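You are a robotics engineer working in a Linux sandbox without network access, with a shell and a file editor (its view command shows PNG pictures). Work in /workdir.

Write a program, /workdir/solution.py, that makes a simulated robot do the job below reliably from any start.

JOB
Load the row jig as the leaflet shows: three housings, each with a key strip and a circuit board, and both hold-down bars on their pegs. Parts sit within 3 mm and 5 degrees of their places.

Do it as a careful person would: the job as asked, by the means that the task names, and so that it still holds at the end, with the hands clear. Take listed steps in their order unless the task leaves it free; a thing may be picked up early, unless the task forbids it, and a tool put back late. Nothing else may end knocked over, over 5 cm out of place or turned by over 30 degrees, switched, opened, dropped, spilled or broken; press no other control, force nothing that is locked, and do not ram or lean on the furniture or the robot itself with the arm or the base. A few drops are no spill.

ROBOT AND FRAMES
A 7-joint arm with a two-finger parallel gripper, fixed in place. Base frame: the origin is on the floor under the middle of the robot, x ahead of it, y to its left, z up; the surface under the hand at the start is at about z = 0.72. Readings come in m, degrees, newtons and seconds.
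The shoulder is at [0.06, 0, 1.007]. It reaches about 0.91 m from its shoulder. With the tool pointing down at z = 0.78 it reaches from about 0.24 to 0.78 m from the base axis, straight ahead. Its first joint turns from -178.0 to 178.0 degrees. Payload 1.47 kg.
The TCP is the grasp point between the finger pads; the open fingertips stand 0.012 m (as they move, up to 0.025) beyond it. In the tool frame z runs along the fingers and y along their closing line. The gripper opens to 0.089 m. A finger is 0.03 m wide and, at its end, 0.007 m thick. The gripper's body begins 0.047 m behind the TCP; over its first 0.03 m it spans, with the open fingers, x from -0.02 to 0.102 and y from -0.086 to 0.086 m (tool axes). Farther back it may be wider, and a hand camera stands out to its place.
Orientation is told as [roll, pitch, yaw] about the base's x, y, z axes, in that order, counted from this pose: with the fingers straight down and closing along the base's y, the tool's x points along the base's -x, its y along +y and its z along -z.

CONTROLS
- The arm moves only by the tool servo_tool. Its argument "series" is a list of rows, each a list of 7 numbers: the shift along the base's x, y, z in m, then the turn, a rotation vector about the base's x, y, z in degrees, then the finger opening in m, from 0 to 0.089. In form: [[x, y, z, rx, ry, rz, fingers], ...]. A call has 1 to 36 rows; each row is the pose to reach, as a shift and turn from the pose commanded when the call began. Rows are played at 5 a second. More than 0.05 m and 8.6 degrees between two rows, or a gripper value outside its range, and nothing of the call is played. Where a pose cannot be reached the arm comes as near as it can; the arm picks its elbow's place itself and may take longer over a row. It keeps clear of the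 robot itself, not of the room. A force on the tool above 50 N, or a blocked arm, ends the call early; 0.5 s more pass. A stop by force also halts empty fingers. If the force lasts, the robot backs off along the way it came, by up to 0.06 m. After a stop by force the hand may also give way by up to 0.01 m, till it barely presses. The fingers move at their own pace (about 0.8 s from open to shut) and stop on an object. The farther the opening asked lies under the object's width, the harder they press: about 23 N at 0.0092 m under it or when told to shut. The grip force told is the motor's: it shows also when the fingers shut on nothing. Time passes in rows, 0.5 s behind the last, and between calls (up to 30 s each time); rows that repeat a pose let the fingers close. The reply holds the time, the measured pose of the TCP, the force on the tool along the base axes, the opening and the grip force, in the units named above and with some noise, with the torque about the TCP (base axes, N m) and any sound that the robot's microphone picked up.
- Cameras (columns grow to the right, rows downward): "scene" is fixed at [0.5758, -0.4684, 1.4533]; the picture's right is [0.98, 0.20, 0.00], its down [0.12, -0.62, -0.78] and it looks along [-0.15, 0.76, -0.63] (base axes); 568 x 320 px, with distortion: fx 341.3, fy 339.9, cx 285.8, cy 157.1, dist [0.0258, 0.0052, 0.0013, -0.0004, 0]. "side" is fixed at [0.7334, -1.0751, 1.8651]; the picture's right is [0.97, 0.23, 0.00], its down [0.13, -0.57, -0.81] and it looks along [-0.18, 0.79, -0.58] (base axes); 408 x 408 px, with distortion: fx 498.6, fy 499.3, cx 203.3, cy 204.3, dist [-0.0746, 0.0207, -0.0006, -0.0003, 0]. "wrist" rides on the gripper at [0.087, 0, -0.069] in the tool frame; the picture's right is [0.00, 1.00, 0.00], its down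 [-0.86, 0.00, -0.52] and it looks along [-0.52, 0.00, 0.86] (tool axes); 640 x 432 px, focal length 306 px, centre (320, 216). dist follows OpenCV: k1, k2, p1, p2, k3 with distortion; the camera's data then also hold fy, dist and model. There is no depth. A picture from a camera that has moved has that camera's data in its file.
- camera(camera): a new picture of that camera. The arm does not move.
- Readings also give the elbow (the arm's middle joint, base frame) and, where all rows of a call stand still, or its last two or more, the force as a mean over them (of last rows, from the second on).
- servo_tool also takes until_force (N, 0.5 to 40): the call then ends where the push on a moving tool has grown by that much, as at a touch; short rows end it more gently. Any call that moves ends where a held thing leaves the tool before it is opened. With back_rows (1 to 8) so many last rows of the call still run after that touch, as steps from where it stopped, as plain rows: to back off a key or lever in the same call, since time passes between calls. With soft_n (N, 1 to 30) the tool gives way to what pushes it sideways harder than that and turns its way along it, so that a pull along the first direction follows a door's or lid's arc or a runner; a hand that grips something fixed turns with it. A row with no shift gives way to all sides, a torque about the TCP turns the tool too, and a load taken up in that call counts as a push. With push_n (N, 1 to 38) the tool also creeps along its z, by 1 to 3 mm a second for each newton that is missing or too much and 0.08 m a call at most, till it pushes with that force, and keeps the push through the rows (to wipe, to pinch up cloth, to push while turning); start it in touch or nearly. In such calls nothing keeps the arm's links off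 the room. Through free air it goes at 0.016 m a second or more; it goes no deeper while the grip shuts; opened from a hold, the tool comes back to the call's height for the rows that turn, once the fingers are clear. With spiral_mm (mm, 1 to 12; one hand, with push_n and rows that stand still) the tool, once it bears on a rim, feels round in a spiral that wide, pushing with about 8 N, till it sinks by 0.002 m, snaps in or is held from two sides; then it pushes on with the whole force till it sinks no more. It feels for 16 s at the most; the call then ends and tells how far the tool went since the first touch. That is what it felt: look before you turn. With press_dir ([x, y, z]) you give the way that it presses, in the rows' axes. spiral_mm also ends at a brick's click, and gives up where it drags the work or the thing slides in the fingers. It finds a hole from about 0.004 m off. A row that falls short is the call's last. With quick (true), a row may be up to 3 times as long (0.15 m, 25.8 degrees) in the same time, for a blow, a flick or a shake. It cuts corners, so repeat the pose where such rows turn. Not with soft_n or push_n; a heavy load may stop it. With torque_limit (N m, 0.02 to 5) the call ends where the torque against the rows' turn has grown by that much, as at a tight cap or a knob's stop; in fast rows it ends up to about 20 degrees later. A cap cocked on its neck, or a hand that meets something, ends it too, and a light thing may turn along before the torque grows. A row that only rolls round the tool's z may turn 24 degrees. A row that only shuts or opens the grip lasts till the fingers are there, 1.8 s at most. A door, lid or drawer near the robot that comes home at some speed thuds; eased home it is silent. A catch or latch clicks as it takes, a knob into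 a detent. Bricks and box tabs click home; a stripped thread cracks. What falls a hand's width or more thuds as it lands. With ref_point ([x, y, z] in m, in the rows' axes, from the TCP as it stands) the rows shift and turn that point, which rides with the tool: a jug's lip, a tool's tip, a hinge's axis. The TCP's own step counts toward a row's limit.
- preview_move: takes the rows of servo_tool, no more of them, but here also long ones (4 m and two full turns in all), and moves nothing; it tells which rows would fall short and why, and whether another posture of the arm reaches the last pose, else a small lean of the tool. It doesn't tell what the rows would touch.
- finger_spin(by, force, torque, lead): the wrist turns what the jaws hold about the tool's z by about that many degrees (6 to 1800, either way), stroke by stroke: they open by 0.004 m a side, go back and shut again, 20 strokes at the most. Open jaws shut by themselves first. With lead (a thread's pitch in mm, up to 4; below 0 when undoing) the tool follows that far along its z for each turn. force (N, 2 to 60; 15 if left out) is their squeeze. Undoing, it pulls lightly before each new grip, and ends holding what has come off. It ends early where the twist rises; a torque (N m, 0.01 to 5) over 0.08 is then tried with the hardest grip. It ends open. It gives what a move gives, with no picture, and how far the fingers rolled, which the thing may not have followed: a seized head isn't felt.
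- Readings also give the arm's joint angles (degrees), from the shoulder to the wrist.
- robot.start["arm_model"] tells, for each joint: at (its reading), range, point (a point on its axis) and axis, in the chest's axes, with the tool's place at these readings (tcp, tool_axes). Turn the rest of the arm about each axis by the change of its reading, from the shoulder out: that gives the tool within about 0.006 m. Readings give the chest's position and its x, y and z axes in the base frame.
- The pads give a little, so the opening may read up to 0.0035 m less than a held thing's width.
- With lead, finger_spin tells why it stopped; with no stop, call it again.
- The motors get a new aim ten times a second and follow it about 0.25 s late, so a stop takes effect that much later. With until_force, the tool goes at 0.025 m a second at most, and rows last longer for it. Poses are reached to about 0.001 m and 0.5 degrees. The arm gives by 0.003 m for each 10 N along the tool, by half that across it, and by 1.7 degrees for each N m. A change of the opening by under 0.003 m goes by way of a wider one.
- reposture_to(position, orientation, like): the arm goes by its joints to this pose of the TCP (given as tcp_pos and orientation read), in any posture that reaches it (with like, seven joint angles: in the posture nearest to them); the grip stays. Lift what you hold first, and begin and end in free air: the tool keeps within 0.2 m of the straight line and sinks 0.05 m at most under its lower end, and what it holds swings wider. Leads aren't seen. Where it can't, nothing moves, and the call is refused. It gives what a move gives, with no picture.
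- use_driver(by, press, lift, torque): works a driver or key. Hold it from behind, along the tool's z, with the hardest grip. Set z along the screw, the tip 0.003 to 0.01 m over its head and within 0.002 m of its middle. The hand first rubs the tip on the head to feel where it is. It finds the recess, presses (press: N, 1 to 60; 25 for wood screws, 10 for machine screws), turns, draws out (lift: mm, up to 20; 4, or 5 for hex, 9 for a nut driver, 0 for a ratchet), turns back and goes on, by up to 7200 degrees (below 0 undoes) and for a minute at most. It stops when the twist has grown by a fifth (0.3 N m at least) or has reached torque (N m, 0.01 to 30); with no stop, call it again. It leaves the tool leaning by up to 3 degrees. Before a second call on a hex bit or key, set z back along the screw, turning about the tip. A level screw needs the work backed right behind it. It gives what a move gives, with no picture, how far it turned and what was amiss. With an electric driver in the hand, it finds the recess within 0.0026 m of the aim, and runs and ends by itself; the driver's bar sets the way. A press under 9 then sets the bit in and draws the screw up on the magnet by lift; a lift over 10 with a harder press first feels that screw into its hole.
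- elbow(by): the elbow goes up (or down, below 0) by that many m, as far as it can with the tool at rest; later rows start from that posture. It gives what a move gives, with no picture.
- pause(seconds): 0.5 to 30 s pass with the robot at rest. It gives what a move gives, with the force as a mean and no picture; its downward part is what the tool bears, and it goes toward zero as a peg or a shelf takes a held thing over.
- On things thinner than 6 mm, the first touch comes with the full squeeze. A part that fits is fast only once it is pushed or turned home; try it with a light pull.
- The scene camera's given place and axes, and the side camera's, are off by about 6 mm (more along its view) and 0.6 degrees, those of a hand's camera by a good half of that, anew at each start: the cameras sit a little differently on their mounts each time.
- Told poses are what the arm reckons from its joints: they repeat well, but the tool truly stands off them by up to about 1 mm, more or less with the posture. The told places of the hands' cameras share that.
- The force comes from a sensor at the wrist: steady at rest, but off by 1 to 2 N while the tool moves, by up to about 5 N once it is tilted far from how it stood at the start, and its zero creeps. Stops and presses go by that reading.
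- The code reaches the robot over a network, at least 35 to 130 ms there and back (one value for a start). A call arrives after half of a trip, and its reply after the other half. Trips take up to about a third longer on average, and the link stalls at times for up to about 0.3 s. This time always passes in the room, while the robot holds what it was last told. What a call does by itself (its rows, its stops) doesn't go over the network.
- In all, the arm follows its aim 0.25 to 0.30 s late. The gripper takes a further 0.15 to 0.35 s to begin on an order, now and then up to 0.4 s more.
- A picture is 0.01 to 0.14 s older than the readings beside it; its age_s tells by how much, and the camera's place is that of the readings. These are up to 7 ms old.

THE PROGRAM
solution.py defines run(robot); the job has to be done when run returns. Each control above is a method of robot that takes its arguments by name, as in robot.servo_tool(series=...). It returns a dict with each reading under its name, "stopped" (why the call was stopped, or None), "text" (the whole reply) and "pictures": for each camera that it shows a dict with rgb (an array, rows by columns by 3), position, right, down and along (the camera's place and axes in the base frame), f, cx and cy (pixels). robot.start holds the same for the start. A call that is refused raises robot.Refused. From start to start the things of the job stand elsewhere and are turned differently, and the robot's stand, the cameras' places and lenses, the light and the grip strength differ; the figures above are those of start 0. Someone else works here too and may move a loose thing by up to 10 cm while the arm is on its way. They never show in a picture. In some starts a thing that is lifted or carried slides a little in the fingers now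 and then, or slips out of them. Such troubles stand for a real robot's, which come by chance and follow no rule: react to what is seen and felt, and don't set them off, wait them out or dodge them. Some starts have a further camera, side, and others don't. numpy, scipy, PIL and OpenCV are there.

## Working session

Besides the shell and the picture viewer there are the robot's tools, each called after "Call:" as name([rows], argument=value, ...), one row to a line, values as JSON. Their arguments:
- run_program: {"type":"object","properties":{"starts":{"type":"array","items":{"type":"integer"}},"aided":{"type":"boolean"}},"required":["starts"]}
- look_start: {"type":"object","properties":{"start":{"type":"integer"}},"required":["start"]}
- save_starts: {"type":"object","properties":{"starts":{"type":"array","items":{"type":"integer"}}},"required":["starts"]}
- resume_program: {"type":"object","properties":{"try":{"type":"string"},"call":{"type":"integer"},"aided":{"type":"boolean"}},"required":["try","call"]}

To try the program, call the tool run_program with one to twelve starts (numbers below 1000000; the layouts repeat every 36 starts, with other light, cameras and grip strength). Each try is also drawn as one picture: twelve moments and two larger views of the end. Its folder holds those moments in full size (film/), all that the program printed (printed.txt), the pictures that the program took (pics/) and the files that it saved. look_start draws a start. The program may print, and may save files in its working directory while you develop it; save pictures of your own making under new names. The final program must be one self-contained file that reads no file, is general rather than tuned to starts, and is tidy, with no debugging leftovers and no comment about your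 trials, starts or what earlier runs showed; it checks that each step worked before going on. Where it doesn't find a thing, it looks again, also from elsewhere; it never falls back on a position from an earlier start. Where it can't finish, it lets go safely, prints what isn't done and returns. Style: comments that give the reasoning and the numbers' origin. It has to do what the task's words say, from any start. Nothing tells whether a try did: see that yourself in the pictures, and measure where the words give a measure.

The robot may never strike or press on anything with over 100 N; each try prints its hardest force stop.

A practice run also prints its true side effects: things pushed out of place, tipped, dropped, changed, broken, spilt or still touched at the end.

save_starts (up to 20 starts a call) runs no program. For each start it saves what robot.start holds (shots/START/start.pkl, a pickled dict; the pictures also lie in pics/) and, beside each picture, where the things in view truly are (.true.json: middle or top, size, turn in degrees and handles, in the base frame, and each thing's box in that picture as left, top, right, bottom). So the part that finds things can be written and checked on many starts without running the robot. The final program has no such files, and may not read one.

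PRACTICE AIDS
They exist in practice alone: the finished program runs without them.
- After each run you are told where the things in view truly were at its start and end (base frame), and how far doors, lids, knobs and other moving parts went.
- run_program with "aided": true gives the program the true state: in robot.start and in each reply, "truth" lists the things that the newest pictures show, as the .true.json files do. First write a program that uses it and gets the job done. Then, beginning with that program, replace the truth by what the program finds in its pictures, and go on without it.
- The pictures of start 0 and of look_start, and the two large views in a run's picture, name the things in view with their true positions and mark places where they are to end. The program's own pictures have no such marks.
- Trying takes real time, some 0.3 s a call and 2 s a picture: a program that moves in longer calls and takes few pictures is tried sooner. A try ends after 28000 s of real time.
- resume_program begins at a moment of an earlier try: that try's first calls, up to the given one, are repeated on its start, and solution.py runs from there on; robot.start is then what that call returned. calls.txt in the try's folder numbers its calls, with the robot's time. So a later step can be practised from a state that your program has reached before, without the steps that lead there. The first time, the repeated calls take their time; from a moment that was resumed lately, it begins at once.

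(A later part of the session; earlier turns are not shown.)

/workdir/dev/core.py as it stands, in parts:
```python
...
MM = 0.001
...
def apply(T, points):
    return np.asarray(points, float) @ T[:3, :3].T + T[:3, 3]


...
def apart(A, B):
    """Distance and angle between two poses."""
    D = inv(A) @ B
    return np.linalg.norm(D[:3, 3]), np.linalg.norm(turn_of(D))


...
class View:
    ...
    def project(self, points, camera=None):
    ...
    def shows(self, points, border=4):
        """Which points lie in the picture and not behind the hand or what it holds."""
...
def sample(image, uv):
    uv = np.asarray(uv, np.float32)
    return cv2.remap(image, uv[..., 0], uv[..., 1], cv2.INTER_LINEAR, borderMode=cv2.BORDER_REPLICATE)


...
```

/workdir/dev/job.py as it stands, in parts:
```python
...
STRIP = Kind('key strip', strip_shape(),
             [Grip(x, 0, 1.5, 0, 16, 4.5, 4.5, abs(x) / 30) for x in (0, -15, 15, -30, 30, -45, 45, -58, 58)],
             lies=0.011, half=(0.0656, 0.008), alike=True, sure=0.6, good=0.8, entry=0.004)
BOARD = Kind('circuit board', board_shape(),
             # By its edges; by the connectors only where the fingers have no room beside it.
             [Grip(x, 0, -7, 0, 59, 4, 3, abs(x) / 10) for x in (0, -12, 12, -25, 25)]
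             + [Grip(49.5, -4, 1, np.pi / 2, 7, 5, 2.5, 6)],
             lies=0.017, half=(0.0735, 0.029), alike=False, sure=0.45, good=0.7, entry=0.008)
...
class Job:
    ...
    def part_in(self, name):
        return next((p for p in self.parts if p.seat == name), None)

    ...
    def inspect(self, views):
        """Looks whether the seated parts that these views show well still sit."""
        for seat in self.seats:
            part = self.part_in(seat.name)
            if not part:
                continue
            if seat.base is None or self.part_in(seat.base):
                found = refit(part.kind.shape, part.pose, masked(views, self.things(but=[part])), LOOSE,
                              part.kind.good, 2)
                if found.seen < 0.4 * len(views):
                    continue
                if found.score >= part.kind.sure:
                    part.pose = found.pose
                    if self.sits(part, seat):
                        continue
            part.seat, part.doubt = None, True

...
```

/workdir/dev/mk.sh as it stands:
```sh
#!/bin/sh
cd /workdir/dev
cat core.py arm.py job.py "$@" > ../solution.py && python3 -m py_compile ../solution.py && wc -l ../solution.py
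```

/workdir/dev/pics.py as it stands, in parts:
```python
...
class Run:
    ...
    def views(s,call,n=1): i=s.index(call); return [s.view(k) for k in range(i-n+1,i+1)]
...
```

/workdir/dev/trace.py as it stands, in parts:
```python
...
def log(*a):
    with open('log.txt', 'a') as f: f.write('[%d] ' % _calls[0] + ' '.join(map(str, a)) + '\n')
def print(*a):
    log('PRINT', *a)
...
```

Call:
run_program(starts=[3,5,6,8])

```text
start 3: the program ran to its end; ended at 451 s after 322 calls; force stops 0; side effects: none; picture: runs/027_start3/film.png
truly, at the start (base frame, m): control panel housing middle [0.078, 0.494, 0.735], turned -40.0 degrees; rubber key strip middle [0.624, 0.243, 0.735], turned -45.0 degrees; display circuit board middle [0.472, 0.094, 0.738], turned -47.0 degrees; control panel housing middle [0.166, 0.579, 0.735], turned -52.0 degrees; rubber key strip middle [0.649, 0.265, 0.735], turned -46.0 degrees; display circuit board middle [0.528, 0.149, 0.738], turned -44.0 degrees; control panel housing middle [0.256, 0.654, 0.735], turned -45.0 degrees; rubber key strip middle [0.675, 0.287, 0.735], turned -45.0 degrees; display circuit board middle [0.584, 0.203, 0.738], turned -46.0 degrees; hold-down bar middle [0.647, 0.111, 0.735], turned -44.0 degrees; hold-down bar middle [0.699, 0.09, 0.735], turned -42.0 degrees; leaflet middle [0.576, 0.593, 0.853], turned -46.0 degrees; foam parts rest middle [0.564, 0.182, 0.727], turned -46.0 degrees
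truly, at the end (base frame, m): control panel housing middle [0.327, 0.299, 0.745], turned -45.0 degrees; rubber key strip middle [0.342, 0.314, 0.737], turned -45.0 degrees; display circuit board middle [0.472, 0.094, 0.738], turned -47.0 degrees; control panel housing middle [0.389, 0.36, 0.745], turned -45.0 degrees; rubber key strip middle [0.404, 0.375, 0.737], turned -45.0 degrees; display circuit board middle [0.327, 0.3, 0.747], turned -45.0 degrees; control panel housing middle [0.452, 0.424, 0.745], turned -45.0 degrees; rubber key strip middle [0.468, 0.439, 0.737], turned -45.0 degrees; display circuit board middle [0.391, 0.362, 0.747], turned -45.0 degrees; hold-down bar middle [0.647, 0.111, 0.735], turned -44.0 degrees; hold-down bar middle [0.699, 0.09, 0.735], turned -42.0 degrees; relay carton middle [0.875, -0.027, 0.73], turned -41.0 degrees; key carton middle [0.778, -0.134, 0.728], turned 43.0 degrees; leaflet middle [0.993, 0.194, 0.853], turned -45.0 degrees; foam parts rest middle [0.564, 0.182, 0.727], turned -46.0 degrees; mailer left inner wall middle [0.874, -0.181, 0.721], turned to 0.0 degrees (shut 90.0, open 0.0)
truly, parts that move: mailer left inner wall turns from 90 (shut) to 0 (open) degrees: 0 at the start, 0 to 0 on the way, 0 at the end; mailer left wall top turns from 90 (shut) to 0 (open) degrees: 0 at the start, 0 to 0 on the way, 0 at the end
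['[322] PRINT Not in place: middle key strip, middle circuit board, back circuit board, left hold-down bar, right hold-down bar.\n']

start 5: the program ran to its end; ended at 499 s after 354 calls; force stops 0; side effects: none; picture: runs/027_start5/film.png
truly, at the start (base frame, m): control panel housing middle [0.085, 0.438, 0.735], turned -50.0 degrees; rubber key strip middle [0.637, 0.172, 0.735], turned -47.0 degrees; display circuit board middle [0.482, 0.028, 0.738], turned -48.0 degrees; control panel housing middle [0.161, 0.52, 0.735], turned -48.0 degrees; rubber key strip middle [0.663, 0.193, 0.735], turned -48.0 degrees; display circuit board middle [0.539, 0.08, 0.738], turned -46.0 degrees; control panel housing middle [0.238, 0.607, 0.735], turned -36.0 degrees; rubber key strip middle [0.689, 0.215, 0.735], turned -47.0 degrees; display circuit board middle [0.597, 0.133, 0.738], turned -48.0 degrees; hold-down bar middle [0.652, 0.027, 0.735], turned -45.0 degrees; hold-down bar middle [0.757, -0.046, 0.735], turned 117.0 degrees; foam parts rest middle [0.576, 0.113, 0.727], turned -47.0 degrees
truly, at the end (base frame, m): control panel housing middle [0.328, 0.228, 0.745], turned -45.0 degrees; rubber key strip middle [0.342, 0.243, 0.737], turned -45.0 degrees; display circuit board middle [0.328, 0.229, 0.747], turned -45.0 degrees; control panel housing middle [0.39, 0.29, 0.745], turned -45.0 degrees; rubber key strip middle [0.404, 0.305, 0.737], turned -45.0 degrees; display circuit board middle [0.39, 0.291, 0.747], turned -45.0 degrees; control panel housing middle [0.451, 0.352, 0.745], turned -45.0 degrees; rubber key strip middle [0.466, 0.367, 0.737], turned -45.0 degrees; display circuit board middle [0.452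, 0.354, 0.747], turned -44.0 degrees; hold-down bar middle [0.652, 0.027, 0.735], turned -45.0 degrees; hold-down bar middle [0.757, -0.046, 0.735], turned 117.0 degrees; relay carton middle [0.875, -0.098, 0.73], turned -41.0 degrees; key carton middle [0.778, -0.205, 0.728], turned 43.0 degrees; leaflet middle [0.993, 0.123, 0.853], turned -45.0 degrees; foam parts rest middle [0.576, 0.113, 0.727], turned -47.0 degrees; mailer left inner wall middle [0.874, -0.252, 0.721], turned to 0.0 degrees (shut 90.0, open 0.0)
truly, parts that move: mailer left inner wall turns from 90 (shut) to 0 (open) degrees: 0 at the start, 0 to 0 on the way, 0 at the end; mailer left wall top turns from 90 (shut) to 0 (open) degrees: 0 at the start, 0 to 0 on the way, 0 at the end
['[354] PRINT Not in place: back key strip, back circuit board, left hold-down bar, right hold-down bar.\n']

start 6: the program ran to its end; ended at 754 s after 530 calls; force stops 0; side effects: none; picture: runs/027_start6/film.png
truly, at the start (base frame, m): control panel housing middle [0.338, 0.243, 0.735], turned -91.0 degrees; rubber key strip middle [0.509, -0.334, 0.735], turned -90.0 degrees; display circuit board middle [0.297, -0.333, 0.738], turned -91.0 degrees; control panel housing middle [0.435, 0.262, 0.735], turned 91.0 degrees; rubber key strip middle [0.542, -0.336, 0.735], turned -91.0 degrees; display circuit board middle [0.374, -0.334, 0.738], turned -89.0 degrees; control panel housing middle [0.573, 0.242, 0.735], turned -79.0 degrees; rubber key strip middle [0.576, -0.338, 0.735], turned -90.0 degrees; display circuit board middle [0.453, -0.334, 0.738], turned -91.0 degrees; hold-down bar middle [0.424, -0.444, 0.735], turned -90.0 degrees; hold-down bar middle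 [0.452, -0.545, 0.735], turned 94.0 degrees; foam parts rest middle [0.424, -0.335, 0.727], turned -90.0 degrees; leaflet middle [0.725, -0.141, 0.853], turned -89.0 degrees
truly, at the end (base frame, m): control panel housing middle [0.343, -0.07, 0.745], turned -90.0 degrees; rubber key strip middle [0.364, -0.07, 0.737], turned -90.0 degrees; display circuit board middle [0.52, -0.068, 0.747], turned -90.0 degrees; control panel housing middle [0.431, -0.07, 0.745], turned -90.0 degrees; rubber key strip middle [0.452, -0.07, 0.737], turned -90.0 degrees; display circuit board middle [0.344, -0.069, 0.747], turned -90.0 degrees; control panel housing middle [0.519, -0.07, 0.745], turned -90.0 degrees; rubber key strip middle [0.54, -0.069, 0.737], turned -90.0 degrees; display circuit board middle [0.432, -0.069, 0.747], turned -90.0 degrees; hold-down bar middle [0.424, -0.444, 0.735], turned -90.0 degrees; hold-down bar middle [0.452, -0.545, 0.735], turned 94.0 degrees
truly, parts that move: mailer left inner wall turns from 90 (shut) to 0 (open) degrees: 0 at the start, 0 to 0 on the way, 0 at the end; mailer left wall top turns from 90 (shut) to 0 (open) degrees: 0 at the start, 0 to 0 on the way, 0 at the end; mailer left outer wall turns from 90 (shut) to 0 (open) degrees: 0 at the start, 0 to 0 on the way, 0 at the end; mailer left front ear turns from 90 (shut) to 0 (open) degrees: -0 at the start, -0 to -0 on the way, -0 at the end
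['[530] PRINT Not in place: front key strip, back key strip, left hold-down bar, right hold-down bar.\n']

start 8: the program ran to its end; ended at 457 s after 302 calls; force stops 0; side effects: none; picture: runs/027_start8/film.png
truly, at the start (base frame, m): control panel housing middle [0.132, 0.402, 0.735], turned -42.0 degrees; rubber key strip middle [0.679, 0.149, 0.735], turned -43.0 degrees; display circuit board middle [0.533, -0.006, 0.738], turned -45.0 degrees; control panel housing middle [0.199, 0.503, 0.735], turned -47.0 degrees; rubber key strip middle [0.704, 0.171, 0.735], turned -44.0 degrees; display circuit board middle [0.587, 0.051, 0.738], turned -42.0 degrees; control panel housing middle [0.303, 0.634, 0.735], turned 102.0 degrees; rubber key strip middle [0.728, 0.194, 0.735], turned -43.0 degrees; display circuit board middle [0.641, 0.107, 0.738], turned -44.0 degrees; hold-down bar middle [0.684, -0.023, 0.735], turned -45.0 degrees; hold-down bar middle [0.761, -0.05, 0.735], turned -33.0 degrees; foam parts rest middle [0.622, 0.086, 0.727], turned -44.0 degrees
truly, at the end (base frame, m): control panel housing middle [0.362, 0.192, 0.745], turned -45.0 degrees; rubber key strip middle [0.378, 0.207, 0.737], turned -46.0 degrees; display circuit board middle [0.362, 0.193, 0.747], turned -44.0 degrees; control panel housing middle [0.426, 0.255, 0.745], turned -45.0 degrees; rubber key strip middle [0.441, 0.27, 0.737], turned -45.0 degrees; display circuit board middle [0.587, 0.051, 0.738], turned -42.0 degrees; control panel housing middle [0.487, 0.317, 0.745], turned -45.0 degrees; rubber key strip middle [0.502, 0.332, 0.737], turned -45.0 degrees; display circuit board middle [0.641, 0.107, 0.738], turned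 -44.0 degrees; hold-down bar middle [0.684, -0.023, 0.735], turned -45.0 degrees; hold-down bar middle [0.761, -0.05, 0.735], turned -33.0 degrees; relay carton middle [0.911, -0.133, 0.73], turned -41.0 degrees; foam parts rest middle [0.622, 0.086, 0.727], turned -44.0 degrees; leaflet middle [1.028, 0.087, 0.853], turned -45.0 degrees; key carton middle [0.813, -0.241, 0.728], turned 43.0 degrees; mailer left inner wall middle [0.909, -0.287, 0.721], turned to 0.0 degrees (shut 90.0, open 0.0)
truly, parts that move: mailer left inner wall turns from 90 (shut) to 0 (open) degrees: 0 at the start, 0 to 0 on the way, 0 at the end
['[302] PRINT Not in place: front key strip, front circuit board, middle circuit board, back circuit board, left hold-down bar, right hold-down bar.\n']
```

```bash
cd /workdir; for s in 3 5 6 8; do echo == $s; grep -E "DONE|LOST|RUB|PRINT|LAY|put |sweep" runs/027_start$s/log.txt | cut -c1-190 | head -34 | tail -28; done
```

```text
== 3
[8] sweep False
[34]   put True -0.4 0.1 -0.4 0.2 -0.3 -0.0
[44] DONE front housing -0.2 0.5 -0.5 0.4 0.0 0.1
[52] PRINT middle housing: it slipped out of the fingers
[74]   put True -0.1 0.6 -0.2 0.0 -0.1 0.1
[84] DONE middle housing 0.2 0.4 -0.3 0.4 0.1 0.1
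[103]   put True -0.3 0.5 -0.1 0.1 -0.2 0.1
[114] DONE back housing -0.6 0.4 -0.2 0.4 -0.1 0.1
[134]   put True -0.3 0.5 15.8 -0.2 -0.2 0.0
[144] DONE front key strip 0.2 0.0 -0.3 0.9 -0.3 -0.0
[158]   put True -0.0 0.2 16.7 -0.3 -0.1 -0.2
[168] DONE middle key strip 0.1 -0.5 -0.7 0.4 -0.2 -0.1
[182]   put True -0.4 0.1 17.2 -0.4 0.1 -0.1
[192] DONE back key strip 0.8 0.6 -0.9 1.6 -0.2 -0.2
[239]   put True -0.7 0.1 14.1 0.0 0.0 -0.0
[249] DONE front circuit board -0.2 -0.8 0.0 0.1 -0.1 -0.0
[280]   put True -0.5 -0.2 12.7 -0.3 -0.3 0.5
[290]   inspect ho-88.1:0.66/1.2 ho-0.5:0.77/1.4 ho88.7:0.81/2.3 st-66.0:1.00/0.3 st27.3:0.36/1.5 st111.3:0.94/2.5 bo-87.3:0.87/2.7 LOST
[296] sweep True
[322] PRINT Not in place: middle key strip, middle circuit board, back circuit board, left hold-down bar, right hold-down bar.
== 5
[9] sweep False
[36]   put True 0.0 0.5 -0.2 0.1 -0.2 0.0
[46] DONE front housing 0.3 0.8 -0.5 0.4 -0.0 0.1
[69]   put True -0.3 0.0 -0.0 -0.1 0.1 0.2
[79] DONE middle housing -0.2 0.5 -0.3 0.4 -0.1 0.1
[101]   put True -0.4 0.0 8.0 -0.2 -0.2 -0.3
[111] DONE back housing -0.3 0.2 -0.3 0.4 -0.0 -0.2
[135]   put True 0.1 0.5 16.0 -0.5 0.1 -0.1
[145] DONE front key strip -0.3 0.1 -0.6 0.9 -0.4 0.4
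[174]   put True 0.3 -0.3 17.7 -0.2 -0.3 0.2
[184] DONE middle key strip -0.1 -0.3 -0.6 1.1 -0.2 0.3
[198]   put True 0.8 0.3 17.1 0.3 -0.3 -0.2
[208] DONE back key strip -0.0 -0.1 -0.4 0.9 -0.2 -0.1
[230]   put True -0.3 0.3 13.2 -0.2 -0.1 -0.1
[240] DONE front circuit board -0.0 -0.8 -0.2 -0.0 -0.1 -0.0
[263]   put True 0.6 -0.3 12.2 0.1 -0.2 0.1
[273] DONE middle circuit board 0.2 -0.7 -0.0 -0.4 0.0 -0.1
[311]   put True 0.3 -0.3 11.7 -0.1 0.0 -0.0
[321]   inspect ho-88.4:0.59/0.8 ho0.5:0.77/1.2 ho87.4:0.72/1.4 st-66.9:0.00/0.0 st22.8:1.00/0.3 st112.3:0.34/2.3 bo-87.2:0.83/2.1 bo0.9:0.87/2.7 LOST
[327] sweep True
[354] PRINT Not in place: back key strip, back circuit board, left hold-down bar, right hold-down bar.
== 6
[42] PRINT front housing: it slipped out of the fingers
[51] DONE front housing 0.1 0.6 -0.2 0.2 0.1 0.1
[66]   put True -1.3 -0.0 0.0 -0.2 0.1 0.0
[76] DONE middle housing -0.1 0.4 -0.2 0.2 0.1 0.1
[89]   put True -1.2 0.2 0.4 0.1 0.0 0.1
[99] DONE back housing -0.4 0.3 -0.2 0.5 -0.2 -0.0
[119]   put True -0.2 -0.0 16.7 -0.2 -0.1 -0.0
[129] DONE front key strip -0.5 -0.8 -0.9 -1.9 -0.5 0.4
[165]   put True -0.5 -0.5 16.6 -0.1 -0.2 0.1
[175] DONE middle key strip -0.3 -0.3 -0.4 2.8 -0.4 -0.0
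[210]   put True -0.9 -0.2 16.1 -0.2 -0.4 0.2
[220] DONE back key strip -0.4 0.3 -0.6 2.6 -0.5 0.1
[257]   put True -0.1 -0.2 12.6 0.1 -0.2 -0.1
[268] DONE front circuit board -1.1 -0.9 0.3 -0.1 -0.0 0.1
[286]   put True 0.1 -0.4 12.2 0.2 -0.4 0.1
[296] DONE middle circuit board -0.7 -0.8 0.2 -0.1 -0.1 0.1
[334]   put True -1.0 -0.2 13.7 -0.3 0.2 0.1
[347] DONE back circuit board -1.1 -0.7 0.2 0.3 -0.1 -0.3
[355]   inspect ho-88.1:0.75/1.5 ho0.5:0.83/1.7 ho88.1:0.85/1.4 st-62.3:0.43/1.0 st23.8:0.93/0.9 st115.2:0.28/2.6 bo-87.1:0.89/2.8 bo1.1:0.85/3.0 bo88.9:0.90/2.5 LOST
[361]   inspect ho-88.4:0.60/0.8 ho0.6:0.85/1.3 ho88.2:0.85/1.5 st-54.6:0.32/2.4 st23.1:1.00/0.4 bo-87.6:0.87/2.0 bo1.0:0.90/2.7 bo88.8:0.86/3.0 LOST
[367] sweep True
[403] PRINT front key strip: it is not where it was
[411] sweep True
[449] PRINT front key strip: it is not where it was
[459] sweep True
[492] PRINT front key strip: it is not where it was
[503] sweep True
[530] PRINT Not in place: front key strip, back key strip, left hold-down bar, right hold-down bar.
== 8
[11] sweep False
[39]   put True 0.2 -0.1 0.6 -0.1 0.1 -0.3
[49] DONE front housing 0.0 0.4 -0.1 0.4 0.1 -0.3
[65]   put True 0.7 0.1 0.4 -0.1 -0.1 0.0
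[75] DONE middle housing 0.6 0.4 -0.4 0.4 -0.1 0.1
[84] PRINT back housing: it slipped out of the fingers
[104]   put True 0.1 0.6 9.0 0.1 -0.2 -0.5
[114] DONE back housing -0.0 -0.2 -0.4 0.4 0.2 0.3
[143]   put True 0.6 0.0 16.7 0.1 -0.0 -0.3
[153] DONE front key strip 0.3 0.3 -0.5 1.4 -0.2 -0.6
[191]   put True 0.7 -0.3 16.8 -0.2 -0.1 -0.0
[201] DONE middle key strip 0.2 0.6 -0.6 1.4 -0.2 -0.2
[225]   put True 0.5 0.0 15.8 -0.4 0.1 0.1
[235] DONE back key strip 0.1 0.4 -0.5 2.7 -0.3 0.1
[258]   put True -0.1 -0.2 13.8 0.5 0.1 0.0
[268]   inspect ho-88.7:0.68/1.5 ho0.5:0.89/2.3 ho88.3:0.88/1.5 st-65.2:0.47/1.2 st22.9:0.98/2.6 st110.1:0.90/1.7 LOST
[274] sweep True
[302] PRINT Not in place: front key strip, front circuit board, middle circuit board, back circuit board, left hold-down bar, right hold-down bar.
```

```bash
cd /workdir/dev; python3 - <<'EOF'
s=open('job.py').read()
a='''            part = self.part_in(seat.name)
            if not part:
                continue
'''
b='''            part = self.part_in(seat.name)
            if not part or part.kind is STRIP and any(
                    p.kind is BOARD and apart(p.pose, part.pose)[0] < 0.05 for p in self.parts):
                continue        # a board hides the strip under it
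'''
assert a in s
open('job.py','w').write(s.replace(a,b))
EOF
cat > summ.sh <<'EOF'
#!/bin/sh
# summ.sh RUN: the eventful lines of each start
for d in /workdir/runs/$1_start*; do echo "== ${d##*/} $(tail -1 $d/log.txt)"; grep -E "LOST|RUB|PRINT|LAY|put False|sweep True|swing|watch False" $d/log.txt | cut -c1-${2:-110} | head -${3:-12}; done
EOF
chmod +x summ.sh; ./mk.sh trace.py
```

```text
1254 ../solution.py
```

Call:
run_program(starts=[0,2,9,29])

```text
start 0: the program ran to its end; ended at 742 s after 559 calls; force stops 0; side effects: none; picture: runs/028_start0/film.png
truly, at the start (base frame, m): control panel housing middle [0.118, 0.539, 0.735], turned -53.0 degrees; rubber key strip middle [0.674, 0.275, 0.735], turned -44.0 degrees; display circuit board middle [0.525, 0.124, 0.738], turned -46.0 degrees; control panel housing middle [0.196, 0.619, 0.735], turned -44.0 degrees; rubber key strip middle [0.7, 0.297, 0.735], turned -46.0 degrees; display circuit board middle [0.58, 0.179, 0.738], turned -44.0 degrees; control panel housing middle [0.278, 0.689, 0.735], turned -51.0 degrees; rubber key strip middle [0.725, 0.32, 0.735], turned -45.0 degrees; display circuit board middle [0.635, 0.234, 0.738], turned -46.0 degrees; hold-down bar middle [0.691, 0.131, 0.735], turned -42.0 degrees; hold-down bar middle [0.766, 0.097, 0.735], turned 132.0 degrees
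truly, at the end (base frame, m): control panel housing middle [0.363, 0.334, 0.745], turned -45.0 degrees; rubber key strip middle [0.377, 0.349, 0.737], turned -45.0 degrees; display circuit board middle [0.364, 0.334, 0.747], turned -44.0 degrees; control panel housing middle [0.425, 0.397, 0.745], turned -45.0 degrees; rubber key strip middle [0.439, 0.413, 0.737], turned -45.0 degrees; display circuit board middle [0.488, 0.459, 0.747], turned -45.0 degrees; control panel housing middle [0.488, 0.458, 0.745], turned -45.0 degrees; rubber key strip middle [0.503, 0.474, 0.737], turned -46.0 degrees; display circuit board middle [0.425, 0.398, 0.747], turned -45.0 degrees; hold-down bar middle [0.358, 0.461, 0.765], turned -45.0 degrees; hold-down bar middle [0.49, 0.329, 0.765], turned 135.0 degrees; leaflet middle [0.605, 0.629, 0.853], turned -44.0 degrees; foam parts rest middle [0.616, 0.214, 0.727], turned -45.0 degrees
truly, parts that move: mailer left inner wall turns from 90 (shut) to 0 (open) degrees: 0 at the start, 0 to 0 on the way, 0 at the end
['[559] PRINT The jig is loaded.\n']

start 2: the program ran to its end; ended at 639 s after 475 calls; force stops 0; side effects: none; picture: runs/028_start2/film.png
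truly, at the start (base frame, m): control panel housing middle [0.124, 0.524, 0.735], turned -41.0 degrees; rubber key strip middle [0.66, 0.277, 0.735], turned -42.0 degrees; display circuit board middle [0.516, 0.121, 0.738], turned -44.0 degrees; control panel housing middle [0.191, 0.621, 0.735], turned -36.0 degrees; rubber key strip middle [0.685, 0.3, 0.735], turned -43.0 degrees; display circuit board middle [0.57, 0.178, 0.738], turned -42.0 degrees; control panel housing middle [0.287, 0.737, 0.735], turned -45.0 degrees; rubber key strip middle [0.709, 0.324, 0.735], turned -43.0 degrees; display circuit board middle [0.623, 0.235, 0.738], turned -44.0 degrees; hold-down bar middle [0.698, 0.138, 0.735], turned -44.0 degrees; hold-down bar middle [0.712, 0.069, 0.735], turned -51.0 degrees
truly, at the end (base frame, m): control panel housing middle [0.363, 0.334, 0.745], turned -45.0 degrees; rubber key strip middle [0.378, 0.349, 0.737], turned -45.0 degrees; display circuit board middle [0.488, 0.459, 0.747], turned -45.0 degrees; control panel housing middle [0.426, 0.396, 0.745], turned -45.0 degrees; rubber key strip middle [0.442, 0.411, 0.737], turned -45.0 degrees; display circuit board middle [0.363, 0.335, 0.747], turned -45.0 degrees; control panel housing middle [0.487, 0.458, 0.745], turned -45.0 degrees; rubber key strip middle [0.502, 0.473, 0.737], turned -45.0 degrees; display circuit board middle [0.427, 0.397, 0.747], turned -45.0 degrees; hold-down bar middle [0.698, 0.138, 0.735], turned -44.0 degrees; hold-down bar middle [0.712, 0.069, 0.735], turned -51.0 degrees; foam parts rest middle [0.604, 0.214, 0.727], turned -43.0 degrees; leaflet middle [0.636, 0.607, 0.853], turned -45.0 degrees
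truly, parts that move: mailer left inner wall turns from 90 (shut) to 0 (open) degrees: 0 at the start, 0 to 0 on the way, 0 at the end
['[475] PRINT Not in place: left hold-down bar, right hold-down bar.\n']

start 9: the program ran to its end; ended at 631 s after 485 calls; force stops 0; side effects: none; picture: runs/028_start9/film.png
truly, at the start (base frame, m): control panel housing middle [0.142, 0.521, 0.735], turned -50.0 degrees; rubber key strip middle [0.663, 0.265, 0.735], turned -45.0 degrees; display circuit board middle [0.512, 0.116, 0.738], turned -47.0 degrees; control panel housing middle [0.201, 0.618, 0.735], turned -47.0 degrees; rubber key strip middle [0.688, 0.287, 0.735], turned -46.0 degrees; display circuit board middle [0.568, 0.17, 0.738], turned -44.0 degrees; control panel housing middle [0.335, 0.78, 0.735], turned 40.0 degrees; rubber key strip middle [0.713, 0.309, 0.735], turned -45.0 degrees; display circuit board middle [0.623, 0.225, 0.738], turned -46.0 degrees; hold-down bar middle [0.692, 0.142, 0.735], turned -45.0 degrees; hold-down bar middle [0.769, 0.051, 0.735], turned 108.0 degrees; foam parts rest middle [0.604, 0.204, 0.727], turned -45.0 degrees
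truly, at the end (base frame, m): control panel housing middle [0.364, 0.334, 0.745], turned -45.0 degrees; rubber key strip middle [0.378, 0.35, 0.737], turned -45.0 degrees; display circuit board middle [0.488, 0.461, 0.747], turned -46.0 degrees; control panel housing middle [0.425, 0.397, 0.745], turned -45.0 degrees; rubber key strip middle [0.44, 0.411, 0.737], turned -45.0 degrees; display circuit board middle [0.364, 0.336, 0.747], turned -44.0 degrees; control panel housing middle [0.488, 0.459, 0.745], turned -45.0 degrees; rubber key strip middle [0.503, 0.474, 0.737], turned -45.0 degrees; display circuit board middle [0.425, 0.399, 0.747], turned -45.0 degrees; hold-down bar middle [0.358, 0.462, 0.765], turned -45.0 degrees; hold-down bar middle [0.49, 0.329, 0.765], turned 135.0 degrees; leaflet middle [0.657, 0.578, 0.853], turned -43.0 degrees; foam parts rest middle [0.604, 0.204, 0.727], turned -45.0 degrees
truly, parts that move: mailer left inner wall turns from 90 (shut) to 0 (open) degrees: 0 at the start, 0 to 0 on the way, 0 at the end; mailer left wall top turns from 90 (shut) to 0 (open) degrees: 0 at the start, 0 to 0 on the way, 0 at the end
['[485] PRINT The jig is loaded.\n']

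start 29: the program ran to its end; ended at 651 s after 497 calls; force stops 0; side effects: none; picture: runs/028_start29/film.png
truly, at the start (base frame, m): control panel housing middle [0.084, 0.584, 0.735], turned -41.0 degrees; rubber key strip middle [0.632, 0.313, 0.735], turned -47.0 degrees; display circuit board middle [0.477, 0.167, 0.738], turned -48.0 degrees; control panel housing middle [0.165, 0.653, 0.735], turned -47.0 degrees; rubber key strip middle [0.658, 0.334, 0.735], turned -48.0 degrees; display circuit board middle [0.534, 0.22, 0.738], turned -46.0 degrees; control panel housing middle [0.318, 0.796, 0.735], turned 29.0 degrees; rubber key strip middle [0.684, 0.355, 0.735], turned -47.0 degrees; display circuit board middle [0.591, 0.273, 0.738], turned -48.0 degrees; hold-down bar middle [0.685, 0.136, 0.735], turned -29.0 degrees; hold-down bar middle [0.797, 0.072, 0.735], turned -42.0 degrees
truly, at the end (base frame, m): control panel housing middle [0.327, 0.369, 0.745], turned -45.0 degrees; rubber key strip middle [0.341, 0.385, 0.737], turned -45.0 degrees; display circuit board middle [0.328, 0.37, 0.747], turned -45.0 degrees; control panel housing middle [0.389, 0.432, 0.745], turned -45.0 degrees; rubber key strip middle [0.404, 0.447, 0.737], turned -45.0 degrees; display circuit board middle [0.452, 0.496, 0.747], turned -45.0 degrees; control panel housing middle [0.452, 0.495, 0.745], turned -45.0 degrees; rubber key strip middle [0.466, 0.509, 0.737], turned -45.0 degrees; display circuit board middle [0.388, 0.434, 0.747], turned -45.0 degrees; hold-down bar middle [0.322, 0.497, 0.765], turned -45.0 degrees; hold-down bar middle [0.455, 0.366, 0.765], turned -45.0 degrees; leaflet middle [0.609, 0.619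, 0.853], turned -45.0 degrees; foam parts rest middle [0.571, 0.253, 0.727], turned -47.0 degrees
truly, parts that move: mailer left inner wall turns from 90 (shut) to 0 (open) degrees: 0 at the start, 0 to 0 on the way, 0 at the end; mailer left wall top turns from 90 (shut) to 0 (open) degrees: 0 at the start, 0 to 0 on the way, 0 at the end; mailer left outer wall turns from 90 (shut) to 0 (open) degrees: 0 at the start, 0 to 0 on the way, 0 at the end
['[497] PRINT The jig is loaded.\n']
```

```bash
cd /workdir; dev/summ.sh 028; sed -n '/FILL left hold/,$p' runs/028_start2/log.txt | cut -c1-200 | head -30; grep "scan hold" runs/028_start2/log.txt
```

```text
== 028_start0 [559] end t 742.0 cpu 34
[91] PRINT back housing: it slipped out of the fingers
[191]   RUB 0.3 -2.4 2.8 -13.7 -0.8 -1.3
[322]   inspect ho-88.2:0.58/1.4 ho1.1:0.79/2.3 ho88.8:0.81/1.3 st22.8:0.92/2.5 st110.5:0.80/1.2 LOST
[441]   inspect ho-89.6:0.64/0.8 ho0.3:0.72/1.4 ho87.7:0.65/1.5 bo-87.5:0.67/1.8 bo0.7:0.82/2.7 LOST
[477]   inspect ho-88.6:0.69/1.0 ho1.1:0.75/1.5 ho88.4:0.77/1.0 bo-85.0:0.59/1.8 bo1.2:0.68/2.7 bo88.5:0.78/2.
[559] PRINT The jig is loaded.
== 028_start2 [475] end t 639.2 cpu 34
[49] PRINT middle housing: it slipped out of the fingers
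[237] PRINT middle circuit board: it slipped out of the fingers
[309] PRINT left hold-down bar: the hand does not get to it
[319] PRINT left hold-down bar: the hand does not get to it
[330] PRINT left hold-down bar: the fingers meet something
[341] PRINT left hold-down bar: the fingers meet something
[351] PRINT left hold-down bar: the hand does not get to it
[361] PRINT left hold-down bar: the hand does not get to it
[371] PRINT left hold-down bar: the hand does not get to it
[381] PRINT left hold-down bar: the hand does not get to it
[391] PRINT left hold-down bar: the hand does not get to it
[401] PRINT left hold-down bar: the hand does not get to it
== 028_start29 [497] end t 650.9 cpu 25
[90] PRINT back housing: the way is blocked
[110] PRINT back housing: the way is blocked
[497] PRINT The jig is loaded.
== 028_start9 [485] end t 630.6 cpu 19
[88] PRINT back housing: the way is blocked
[179]   RUB -1.0 0.3 4.6 1.3 -0.3 0.0
[485] PRINT The jig is loaded.
[306] FILL left hold-down bar t 418.6
[306]   grip (145.1 2.5 -3.7 -0.4 0.1 90.0) (0, 0, 11.5, 0, 18) 0.0 0.0 36.5 0.0 -0.0 180.0 short 8.0 stretch 0.737
[308]       fit 0.82 seen 0.35 (144.4 4.1 -3.7 -0.4 0.1 90.0) d 1.6 0.7 -0.0 0.0 0.0 0.0
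[309]     STOP stopped in row 2: the force on the tool changed by as much as was aske F [-0.3, -0.2, 1.0] g 0.0402 J [36.6, 31.5, -4.4, 107.8, 2.7, 40.9, -14.4]
[309] PRINT left hold-down bar: the hand does not get to it
[309] FILL left hold-down bar t 425.2
[309]   recheck hold-down bar (144.4 4.1 -3.7 -0.4 0.1 90.0)
[316]       fit 0.80 seen 1.12 (145.1 1.1 -3.6 -2.1 -0.1 90.1) d -3.0 -0.7 0.1 -1.7 -0.2 0.0
[316]   inspect ho-88.4:0.79/0.9 ho-0.1:0.78/1.3 ho87.6:0.85/0.7 bo-87.3:0.88/1.5 bo0.9:0.92/2.4 bo88.7:0.89/2.0 
[316]   grip (145.1 1.1 -3.6 -2.1 -0.1 90.1) (0, 0, 11.5, 0, 18) 0.0 0.0 36.5 0.0 -0.0 180.0 short 8.0 stretch 0.731
[318]       fit 0.76 seen 0.36 (144.9 -0.0 -3.6 -2.1 -0.1 90.0) d -1.1 0.3 -0.0 0.0 -0.0 -0.0
[319]     STOP stopped in row 2: the force on the tool changed by as much as was aske F [-0.3, -0.3, 1.6] g 0.0402 J [39.0, 30.8, -6.5, 109.3, 2.3, 39.8, -13.2]
[319] PRINT left hold-down bar: the hand does not get to it
[319] FILL left hold-down bar t 437.3
[319]   recheck hold-down bar (144.9 -0.0 -3.6 -2.1 -0.1 90.0)
[326]       fit 0.78 seen 1.12 (145.3 1.3 -3.6 -2.5 0.0 90.0) d 1.3 -0.4 -0.1 -0.4 0.1 0.0
[326]   scan hold-down bar cpu 2.5 ['(434.2 -28.5 0.2 1.3 -0.1 84.0)', '(375.7 10.8 0.0 0.5 -0.0 91.4)', '(146.2 2.3 -7.6 -10.3 -0.2 90.0)']
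[326]   inspect ho-88.6:0.82/1.0 ho0.2:0.76/1.3 ho88.4:0.82/0.7 bo-87.8:0.88/1.6 bo1.3:0.92/2.4 bo89.0:0.91/1.9 
[326]   grip (146.2 2.3 -7.6 -10.3 -0.2 90.0) (0, 0, 11.5, 0, 18) 0.0 0.0 36.5 0.0 -0.0 180.0 short 8.0 stretch 0.723
[328]       fit 0.87 seen 0.34 (147.0 1.0 -7.5 -10.3 -0.1 90.0) d -1.3 -0.8 0.0 0.0 0.0 0.1
[330]     STOP stopped in row 2: the force on the tool changed by as much as was aske F [-0.3, -0.6, 2.0] g 0.0398 J [46.7, 31.8, -11.7, 110.7, -6.8, 36.9, -2.9]
[330] PRINT left hold-down bar: the fingers meet something
[330] FILL left hold-down bar t 453.0
[330]   recheck hold-down bar (147.0 1.0 -7.5 -10.3 -0.1 90.0)
[337]       fit 0.84 seen 1.10 (146.7 1.7 -4.9 -10.2 0.0 90.0) d 0.7 -0.2 2.6 0.1 0.2 0.0
[337]   inspect ho-88.6:0.64/1.3 ho0.3:0.73/1.2 ho87.6:0.86/0.7 bo-87.5:0.90/1.5 bo1.4:0.91/2.4 bo88.8:0.90/1.8 
[337]   grip (146.7 1.7 -4.9 -10.2 0.0 90.0) (0, 0, 11.5, 0, 18) 4.3 0.0 38.7 0.0 -10.0 180.0 short 8.0 stretch 0.796
[339]       fit 0.86 seen 0.32 (146.7 1.7 -4.9 -10.2 0.0 90.0) d 0.0 0.1 0.0 -0.0 0.0 -0.0
[341]     STOP stopped in row 3: the force on the tool changed by as much as was aske F [-0.5, -0.6, 2.1] g 0.0402 J [47.4, 38.2, -12.4, 97.5, -4.7, 53.9, -3.8]
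[341] PRINT left hold-down bar: the fingers meet something
[20]   scan hold-down bar cpu 0.9 ['(434.2 -28.5 0.2 1.3 -0.1 84.0)', '(375.7 10.8 0.0 0.5 -0.0 91.4)', '(145.1 2.5 -3.7 -0.4 0.1 90.0)']
[326]   scan hold-down bar cpu 2.5 ['(434.2 -28.5 0.2 1.3 -0.1 84.0)', '(375.7 10.8 0.0 0.5 -0.0 91.4)', '(146.2 2.3 -7.6 -10.3 -0.2 90.0)']
[348]   scan hold-down bar cpu 2.3 ['(434.2 -28.5 0.2 1.3 -0.1 84.0)', '(375.7 10.8 0.0 0.5 -0.0 91.4)', '(144.3 -4.3 -8.3 -1.2 0.1 90.0)', '(0.8 -146.9 -1.3 1.7 -1.0 179.2)']
[388]   scan hold-down bar cpu 2.7 ['(434.2 -28.5 0.2 1.3 -0.1 84.0)', '(375.7 10.8 0.0 0.5 -0.0 91.4)', '(-4.5 -147.9 -3.0 -0.3 -0.5 0.3)', '(143.4 -2.9 -6.4 4.5 -0.1 90.0)']
[398]   scan hold-down bar cpu 2.2 ['(434.2 -28.5 0.2 1.3 -0.1 84.0)', '(375.7 10.8 0.0 0.5 -0.0 91.4)', '(144.9 -3.9 -3.3 -0.6 0.0 90.0)', '(0.6 -147.0 -0.7 -7.7 0.7 -0.4)']
```

View /workdir/runs/028_start0/film.png

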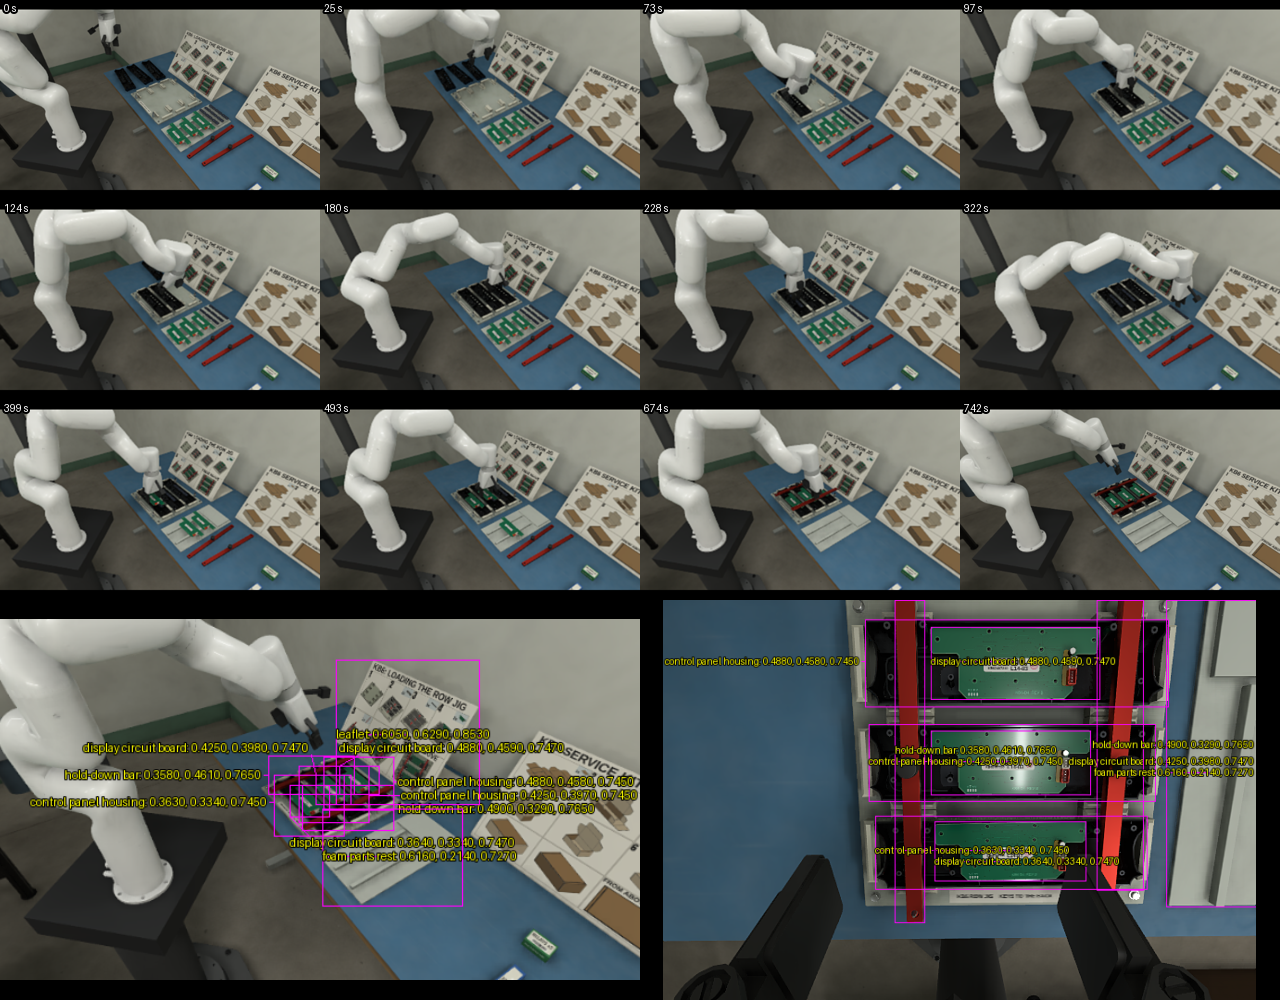

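```bash
cd /workdir; sed -n '/FILL back housing/,/DONE back housing/p' runs/028_start29/log.txt | cut -c1-210 | head -30; echo; grep -B4 -A7 "LOST" runs/028_start0/log.txt | cut -c1-200 | grep -v watch | head -40
```

```text
[82] FILL back housing t 119.0
[82]   grip (-308.3 207.3 -0.9 0.7 -0.1 73.6) (-50, 0, 3, 0, 69.5) -59.3 -1.4 29.6 -5.8 29.9 177.1 short 0.0 stretch 0.971
[84]       fit 0.92 seen 0.89 (-308.3 207.6 -0.3 0.6 -0.2 73.6) d 0.2 0.1 0.6 -0.0 -0.0 -0.0
[89]     watch True (-308.0 207.5 19.2 0.6 0.1 73.5) slide 0.7 -0.5 0.0 -0.2 -0.2 -0.1 g 0.0699 J3,7 [-31.0, 54.2]
[90] PRINT back housing: the way is blocked
[94] FILL back housing t 142.2
[94]   recheck housing (-304.2 0.4 36.8 -0.1 -0.0 14.7)
[96]     elbow J3 -40.9 -> -41.0 None
[102]       fit 0.29 seen 2.79 (-301.7 3.5 21.4 0.9 -10.8 15.9) d 3.3 2.4 -15.4 1.0 -10.7 1.2
[102]   scan housing cpu 3.4 ['(-304.6 -0.6 -0.1 0.3 0.1 14.5)']
[102]   inspect ho-88.3:1.00/0.1 ho0.0:0.83/0.4 
[102]   grip (-304.6 -0.6 -0.1 0.3 0.1 14.5) (0, 0, 3, 0, 69.5) 0.0 0.0 21.6 0.0 -0.0 180.0 short 0.0 stretch 0.892
[104]       fit 0.95 seen 0.89 (-304.8 -0.4 -0.0 0.3 0.1 14.5) d -0.1 0.3 0.0 -0.0 -0.0 0.0
[109]     watch True (-304.1 -0.7 19.5 -0.1 -0.0 14.5) slide 0.6 -0.2 -0.3 -0.4 0.0 -0.0 g 0.0691 J3,7 [-28.9, 96.1]
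[110] PRINT back housing: the way is blocked
[111]     STOP stopped in row 12: the force on the tool changed by as much as was ask F [0.0, 0.4, -0.1] g 0.0691 J [81.6, 82.2, -25.8, 23.6, 26.1, 76.3, 115.6]
[114] FILL back housing t 176.7
[114]   recheck housing (-304.5 82.2 38.1 0.0 0.0 0.7)
[121]       fit 0.24 seen 2.78 (-300.2 77.0 25.3 -7.8 -10.1 -1.3) d 4.3 -5.2 -12.8 -7.8 -10.1 -2.0
[121]   scan housing cpu 2.7 ['(-304.3 81.6 -0.0 0.5 -0.1 0.7)']
[121]   inspect ho-88.5:0.00/0.0 ho0.5:1.00/0.1 
[121]   grip (-304.3 81.6 -0.0 0.5 -0.1 0.7) (50, 0, 3, 0, 69.5) 50.0 0.0 21.6 0.0 -0.0 -0.0 short 0.0 stretch 0.960
[123]       fit 0.89 seen 0.70 (-304.2 81.8 0.1 0.5 -0.1 0.8) d 0.1 0.2 0.1 0.0 -0.0 0.1
[128]     watch True (-304.4 81.4 19.6 0.6 0.0 0.8) slide 0.3 -0.4 -0.3 0.2 0.3 0.0 g 0.0691 J3,7 [7.6, -59.6]
[130]     watch True (0.9 87.3 34.0 -0.2 -2.7 0.5) slide 0.9 -0.2 -3.5 -0.2 -3.1 0.1 g 0.0691 J3,7 [5.9, -85.4]
[134]     watch True (-0.1 87.2 32.6 -0.3 0.2 -0.1) slide 0.0 0.0 -0.0 0.0 0.0 0.0 g 0.0691 J3,7 [7.5, -87.3]
[135]     STOP stopped in row 10: the force on the tool changed by as much as was ask F [0.3, 0.0, 0.1] g 0.0691 J [40.3, 46.0, 7.5, 86.6, -3.2, 47.8, -87.1]
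[136]     watch True (-0.4 88.2 11.0 -0.3 0.2 -0.0) slide 0.0 -0.0 0.0 -0.1 -0.0 0.0 g 0.0691 J3,7 [7.5, -87.1]
[136]   put True -0.4 0.2 0.8 -0.3 0.2 -0.0
[139] FILL back housing t 213.7

[312]   put True 0.4 -0.5 13.0 -0.3 -0.2 0.2
[315] FILL front circuit board t 442.3
[315]   recheck circuit board (0.6 -86.9 26.2 0.0 0.0 0.2)
[322]       fit 0.78 seen 3.00 (1.0 -86.5 25.9 -0.2 -0.2 0.8) d 0.4 0.4 -0.3 -0.2 -0.2 0.5
[322]   inspect ho-88.2:0.58/1.4 ho1.1:0.79/2.3 ho88.8:0.81/1.3 st22.8:0.92/2.5 st110.5:0.80/1.2 LOST
[322] FILL back key strip t 449.4
[322]   recheck key strip (0.2 110.5 13.4 9.4 -1.4 -1.7)
[328]       fit 0.87 seen 3.00 (0.3 109.9 13.9 6.4 -0.2 -0.7) d 0.2 -0.4 0.5 -2.9 1.4 0.8
[328]   inspect ho-89.2:0.63/0.8 ho0.6:0.76/2.5 ho87.6:0.74/2.8 st21.6:0.88/2.7 
[328] DONE back key strip -0.3 1.2 0.2 6.4 -0.2 -0.7
[334]   inspect ho-88.5:0.76/1.4 ho0.9:0.70/2.9 ho88.4:0.77/2.4 st22.3:0.95/3.0 st110.8:0.94/2.5 
[334] FILL front circuit board t 463.5
--
[431]   put True 0.4 -0.1 12.6 -0.1 0.1 0.2
[434] FILL back circuit board t 585.0
[434]   recheck circuit board (0.5 89.4 26.2 -0.0 0.0 0.0)
[441]       fit 0.81 seen 2.97 (-0.1 88.5 26.2 0.1 0.0 -0.2) d -0.6 -0.9 -0.0 0.1 0.0 -0.3
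[441]   inspect ho-89.6:0.64/0.8 ho0.3:0.72/1.4 ho87.7:0.65/1.5 bo-87.5:0.67/1.8 bo0.7:0.82/2.7 LOST
[441] FILL front circuit board t 592.0
[441]   recheck circuit board (1.8 -87.5 26.4 -5.7 2.2 -1.0)
[444]     elbow J3 -32.4 -> -32.4 None
[448]       fit 0.78 seen 3.00 (1.0 -86.4 26.1 -0.6 -0.1 0.8) d -0.8 1.1 -0.2 5.0 -2.5 1.6
[448]   inspect ho-88.0:0.58/1.4 ho0.9:0.74/1.3 ho87.9:0.68/0.6 bo1.5:0.83/2.4 
[448] DONE front circuit board 0.7 0.2 -0.1 -0.6 -0.1 0.6
[448] FILL back circuit board t 600.5
--
[468]   put True -0.0 -0.3 -0.3 0.1 -0.0 -0.1
[471] FILL left hold-down bar t 634.8
[471]   recheck hold-down bar (-93.5 -0.8 31.2 0.0 0.0 90.0)
[477]       fit 0.83 seen 2.14 (-92.7 -1.6 31.1 -0.8 -0.4 90.0) d -0.8 -0.8 -0.1 -0.8 -0.4 -0.0
[477]   inspect ho-88.6:0.69/1.0 ho1.1:0.75/1.5 ho88.4:0.77/1.0 bo-85.0:0.59/1.8 bo1.2:0.68/2.7 bo88.5:0.78/2.1 LOST
[477] FILL front circuit board t 641.3
[477]   recheck circuit board (2.4 -85.0 27.0 -0.5 -0.3 0.8)
[483]       fit 0.78 seen 3.00 (1.2 -86.7 26.2 0.4 -0.1 0.8) d -1.2 -1.7 -0.8 1.0 0.2 0.1
[483]   inspect ho-88.2:0.68/1.6 ho0.9:0.89/1.1 ho88.1:0.98/0.2 bo1.1:0.78/2.2 bo89.0:0.75/0.5 
[483] DONE front circuit board 0.7 0.0 0.0 0.4 -0.1 0.6
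[486]     elbow J3 -30.4 -> -30.4 None
[490]   inspect ho-88.4:0.75/1.4 ho0.7:0.73/1.6 ho88.0:0.83/1.4 bo-86.7:0.78/2.7 bo1.1:0.70/3.0 bo88.8:0.79/3.0 
```

```bash
cd /workdir/dev; cat > t9.py <<'EOF'
from pics import *
P={'housing':('light',[(x,y,3) for x in range(-110,111,20) for y in (-20,0,20)]),
   'key strip':('violet',[(x,y,8.7) for x in (-45,-22,0,22,45) for y in (-2,0,2)]),
   'circuit board':('green',[(x,y,0) for x in range(-40,41,10) for y in (-18,15,24)]),
   'hold-down bar':('red',[(s*x,0,10) for x in range(25,136,10) for s in (-1,1)])}
import collections
R=collections.defaultdict(list)
for d in sorted(glob.glob('/workdir/runs/02[78]_*')):
    r=Run(d.split('/')[-1]); st=[s for s in r.t['states'] if s['what']=='fill'][0]
    vs=r.views(st['call'],6)
    for k,T,seat,doubt in st['parts']:
        layer,pts=P[k]; pts=apply(T,np.array(pts)*MM)
        vals=np.concatenate([sample(v.layer(layer),v.project(pts[v.shows(pts)])[None])[0] for v in vs if v.shows(pts).any()])
        R[k].append(int(np.median(vals)))
    for layer in ('light','violet','green','red'):
        out=[]
        for p in ((-0.2,-0.1,0),(0,-0.146,0.01),(0.26,-0.09,0.015)):
            pts=apply(r.J,np.array([p])+np.array([(x,0,0) for x in np.linspace(-.02,.02,5)]))
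            out.append(int(np.median(np.concatenate([sample(v.layer(layer),v.project(pts[v.shows(pts)])[None])[0] for v in vs if v.shows(pts).any()]))))
        R['bg '+layer].append(out)
for k,v in R.items(): print(k,v)
EOF
python3 t9.py
```

```text
housing [62, 75, 75, 72, 64, 71, 76, 70, 68, 69, 62, 67, 76, 67, 72, 68, 77, 71, 68, 61, 67, 73, 67, 73]
key strip [27, 25, 27, 23, 26, 24, 30, 29, 29, 26, 27, 27, 28, 27, 26, 28, 30, 30, 23, 24, 25, 29, 29, 27, 38]
circuit board [33, 40, 57, 53, 56, 53, 62, 62, 59, 40, 54, 31, 42, 54, 53, 56, 26, 42, 54, 22, 39, -1, 53, 24, 38]
hold-down bar [108, 124, 119, 122, 148, 127, 1, 114, 118, 2, 129, 143, 146, 145, 0, 122, 149, 138, 140]
bg light [[71, 166, 134], [77, 176, 99], [69, 182, 135], [68, 170, 114], [93, 175, 109], [72, 181, 133], [67, 168, 120], [67, 178, 133]]
bg violet [[2, -15, 3], [0, -14, -12], [0, -14, -1], [0, -14, -15], [-14, -15, -13], [1, -14, 2], [-3, -14, 1], [0, -14, -11]]
bg green [[-1, -2, 0], [-1, -2, 6], [-2, -2, -1], [0, -2, 35], [0, -2, 7], [-1, -2, 0], [0, -2, 0], [-1, -2, 3]]
bg red [[-1, 5, 0], [-2, 6, -3], [-1, 6, 0], [-1, 4, -38], [-18, 6, -4], [-2, 6, 0], [-2, 6, -1], [0, 5, -7]]
```

```bash
cd /workdir; grep -h -m1 "scan key" runs/028_start9/log.txt; grep -h -m1 "scan circ" runs/028_start9/log.txt runs/028_start29/log.txt; cd dev; python3 pics.py 028_start9:20 028_start9:18 028_start0:322
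```

```text
[21]   scan key strip cpu 1.9 ['(260.9 75.9 10.8 -0.2 -0.1 0.6)', '(263.2 109.8 10.9 1.1 -0.5 -1.0)', '(265.5 144.2 10.4 4.3 -1.1 -0.4)', '(633.9 -77.0 4.8 34.4 -4.5 93.1)']
[21]   scan circuit board cpu 1.7 ['(260.7 -136.7 16.4 -0.6 -1.7 -0.7)', '(261.1 -58.8 16.6 1.0 -0.2 1.0)', '(261.8 19.3 17.1 -0.9 0.4 -1.2)']
[20]   scan circuit board cpu 1.9 ['(248.8 -126.2 17.4 -0.6 -1.8 -2.8)', '(252.0 -48.4 16.5 -0.1 -0.2 -1.2)', '(254.9 30.1 16.8 0.7 0.4 -2.9)', '(571.2 72.0 15.7 1.9 0.5 93.1)']
```

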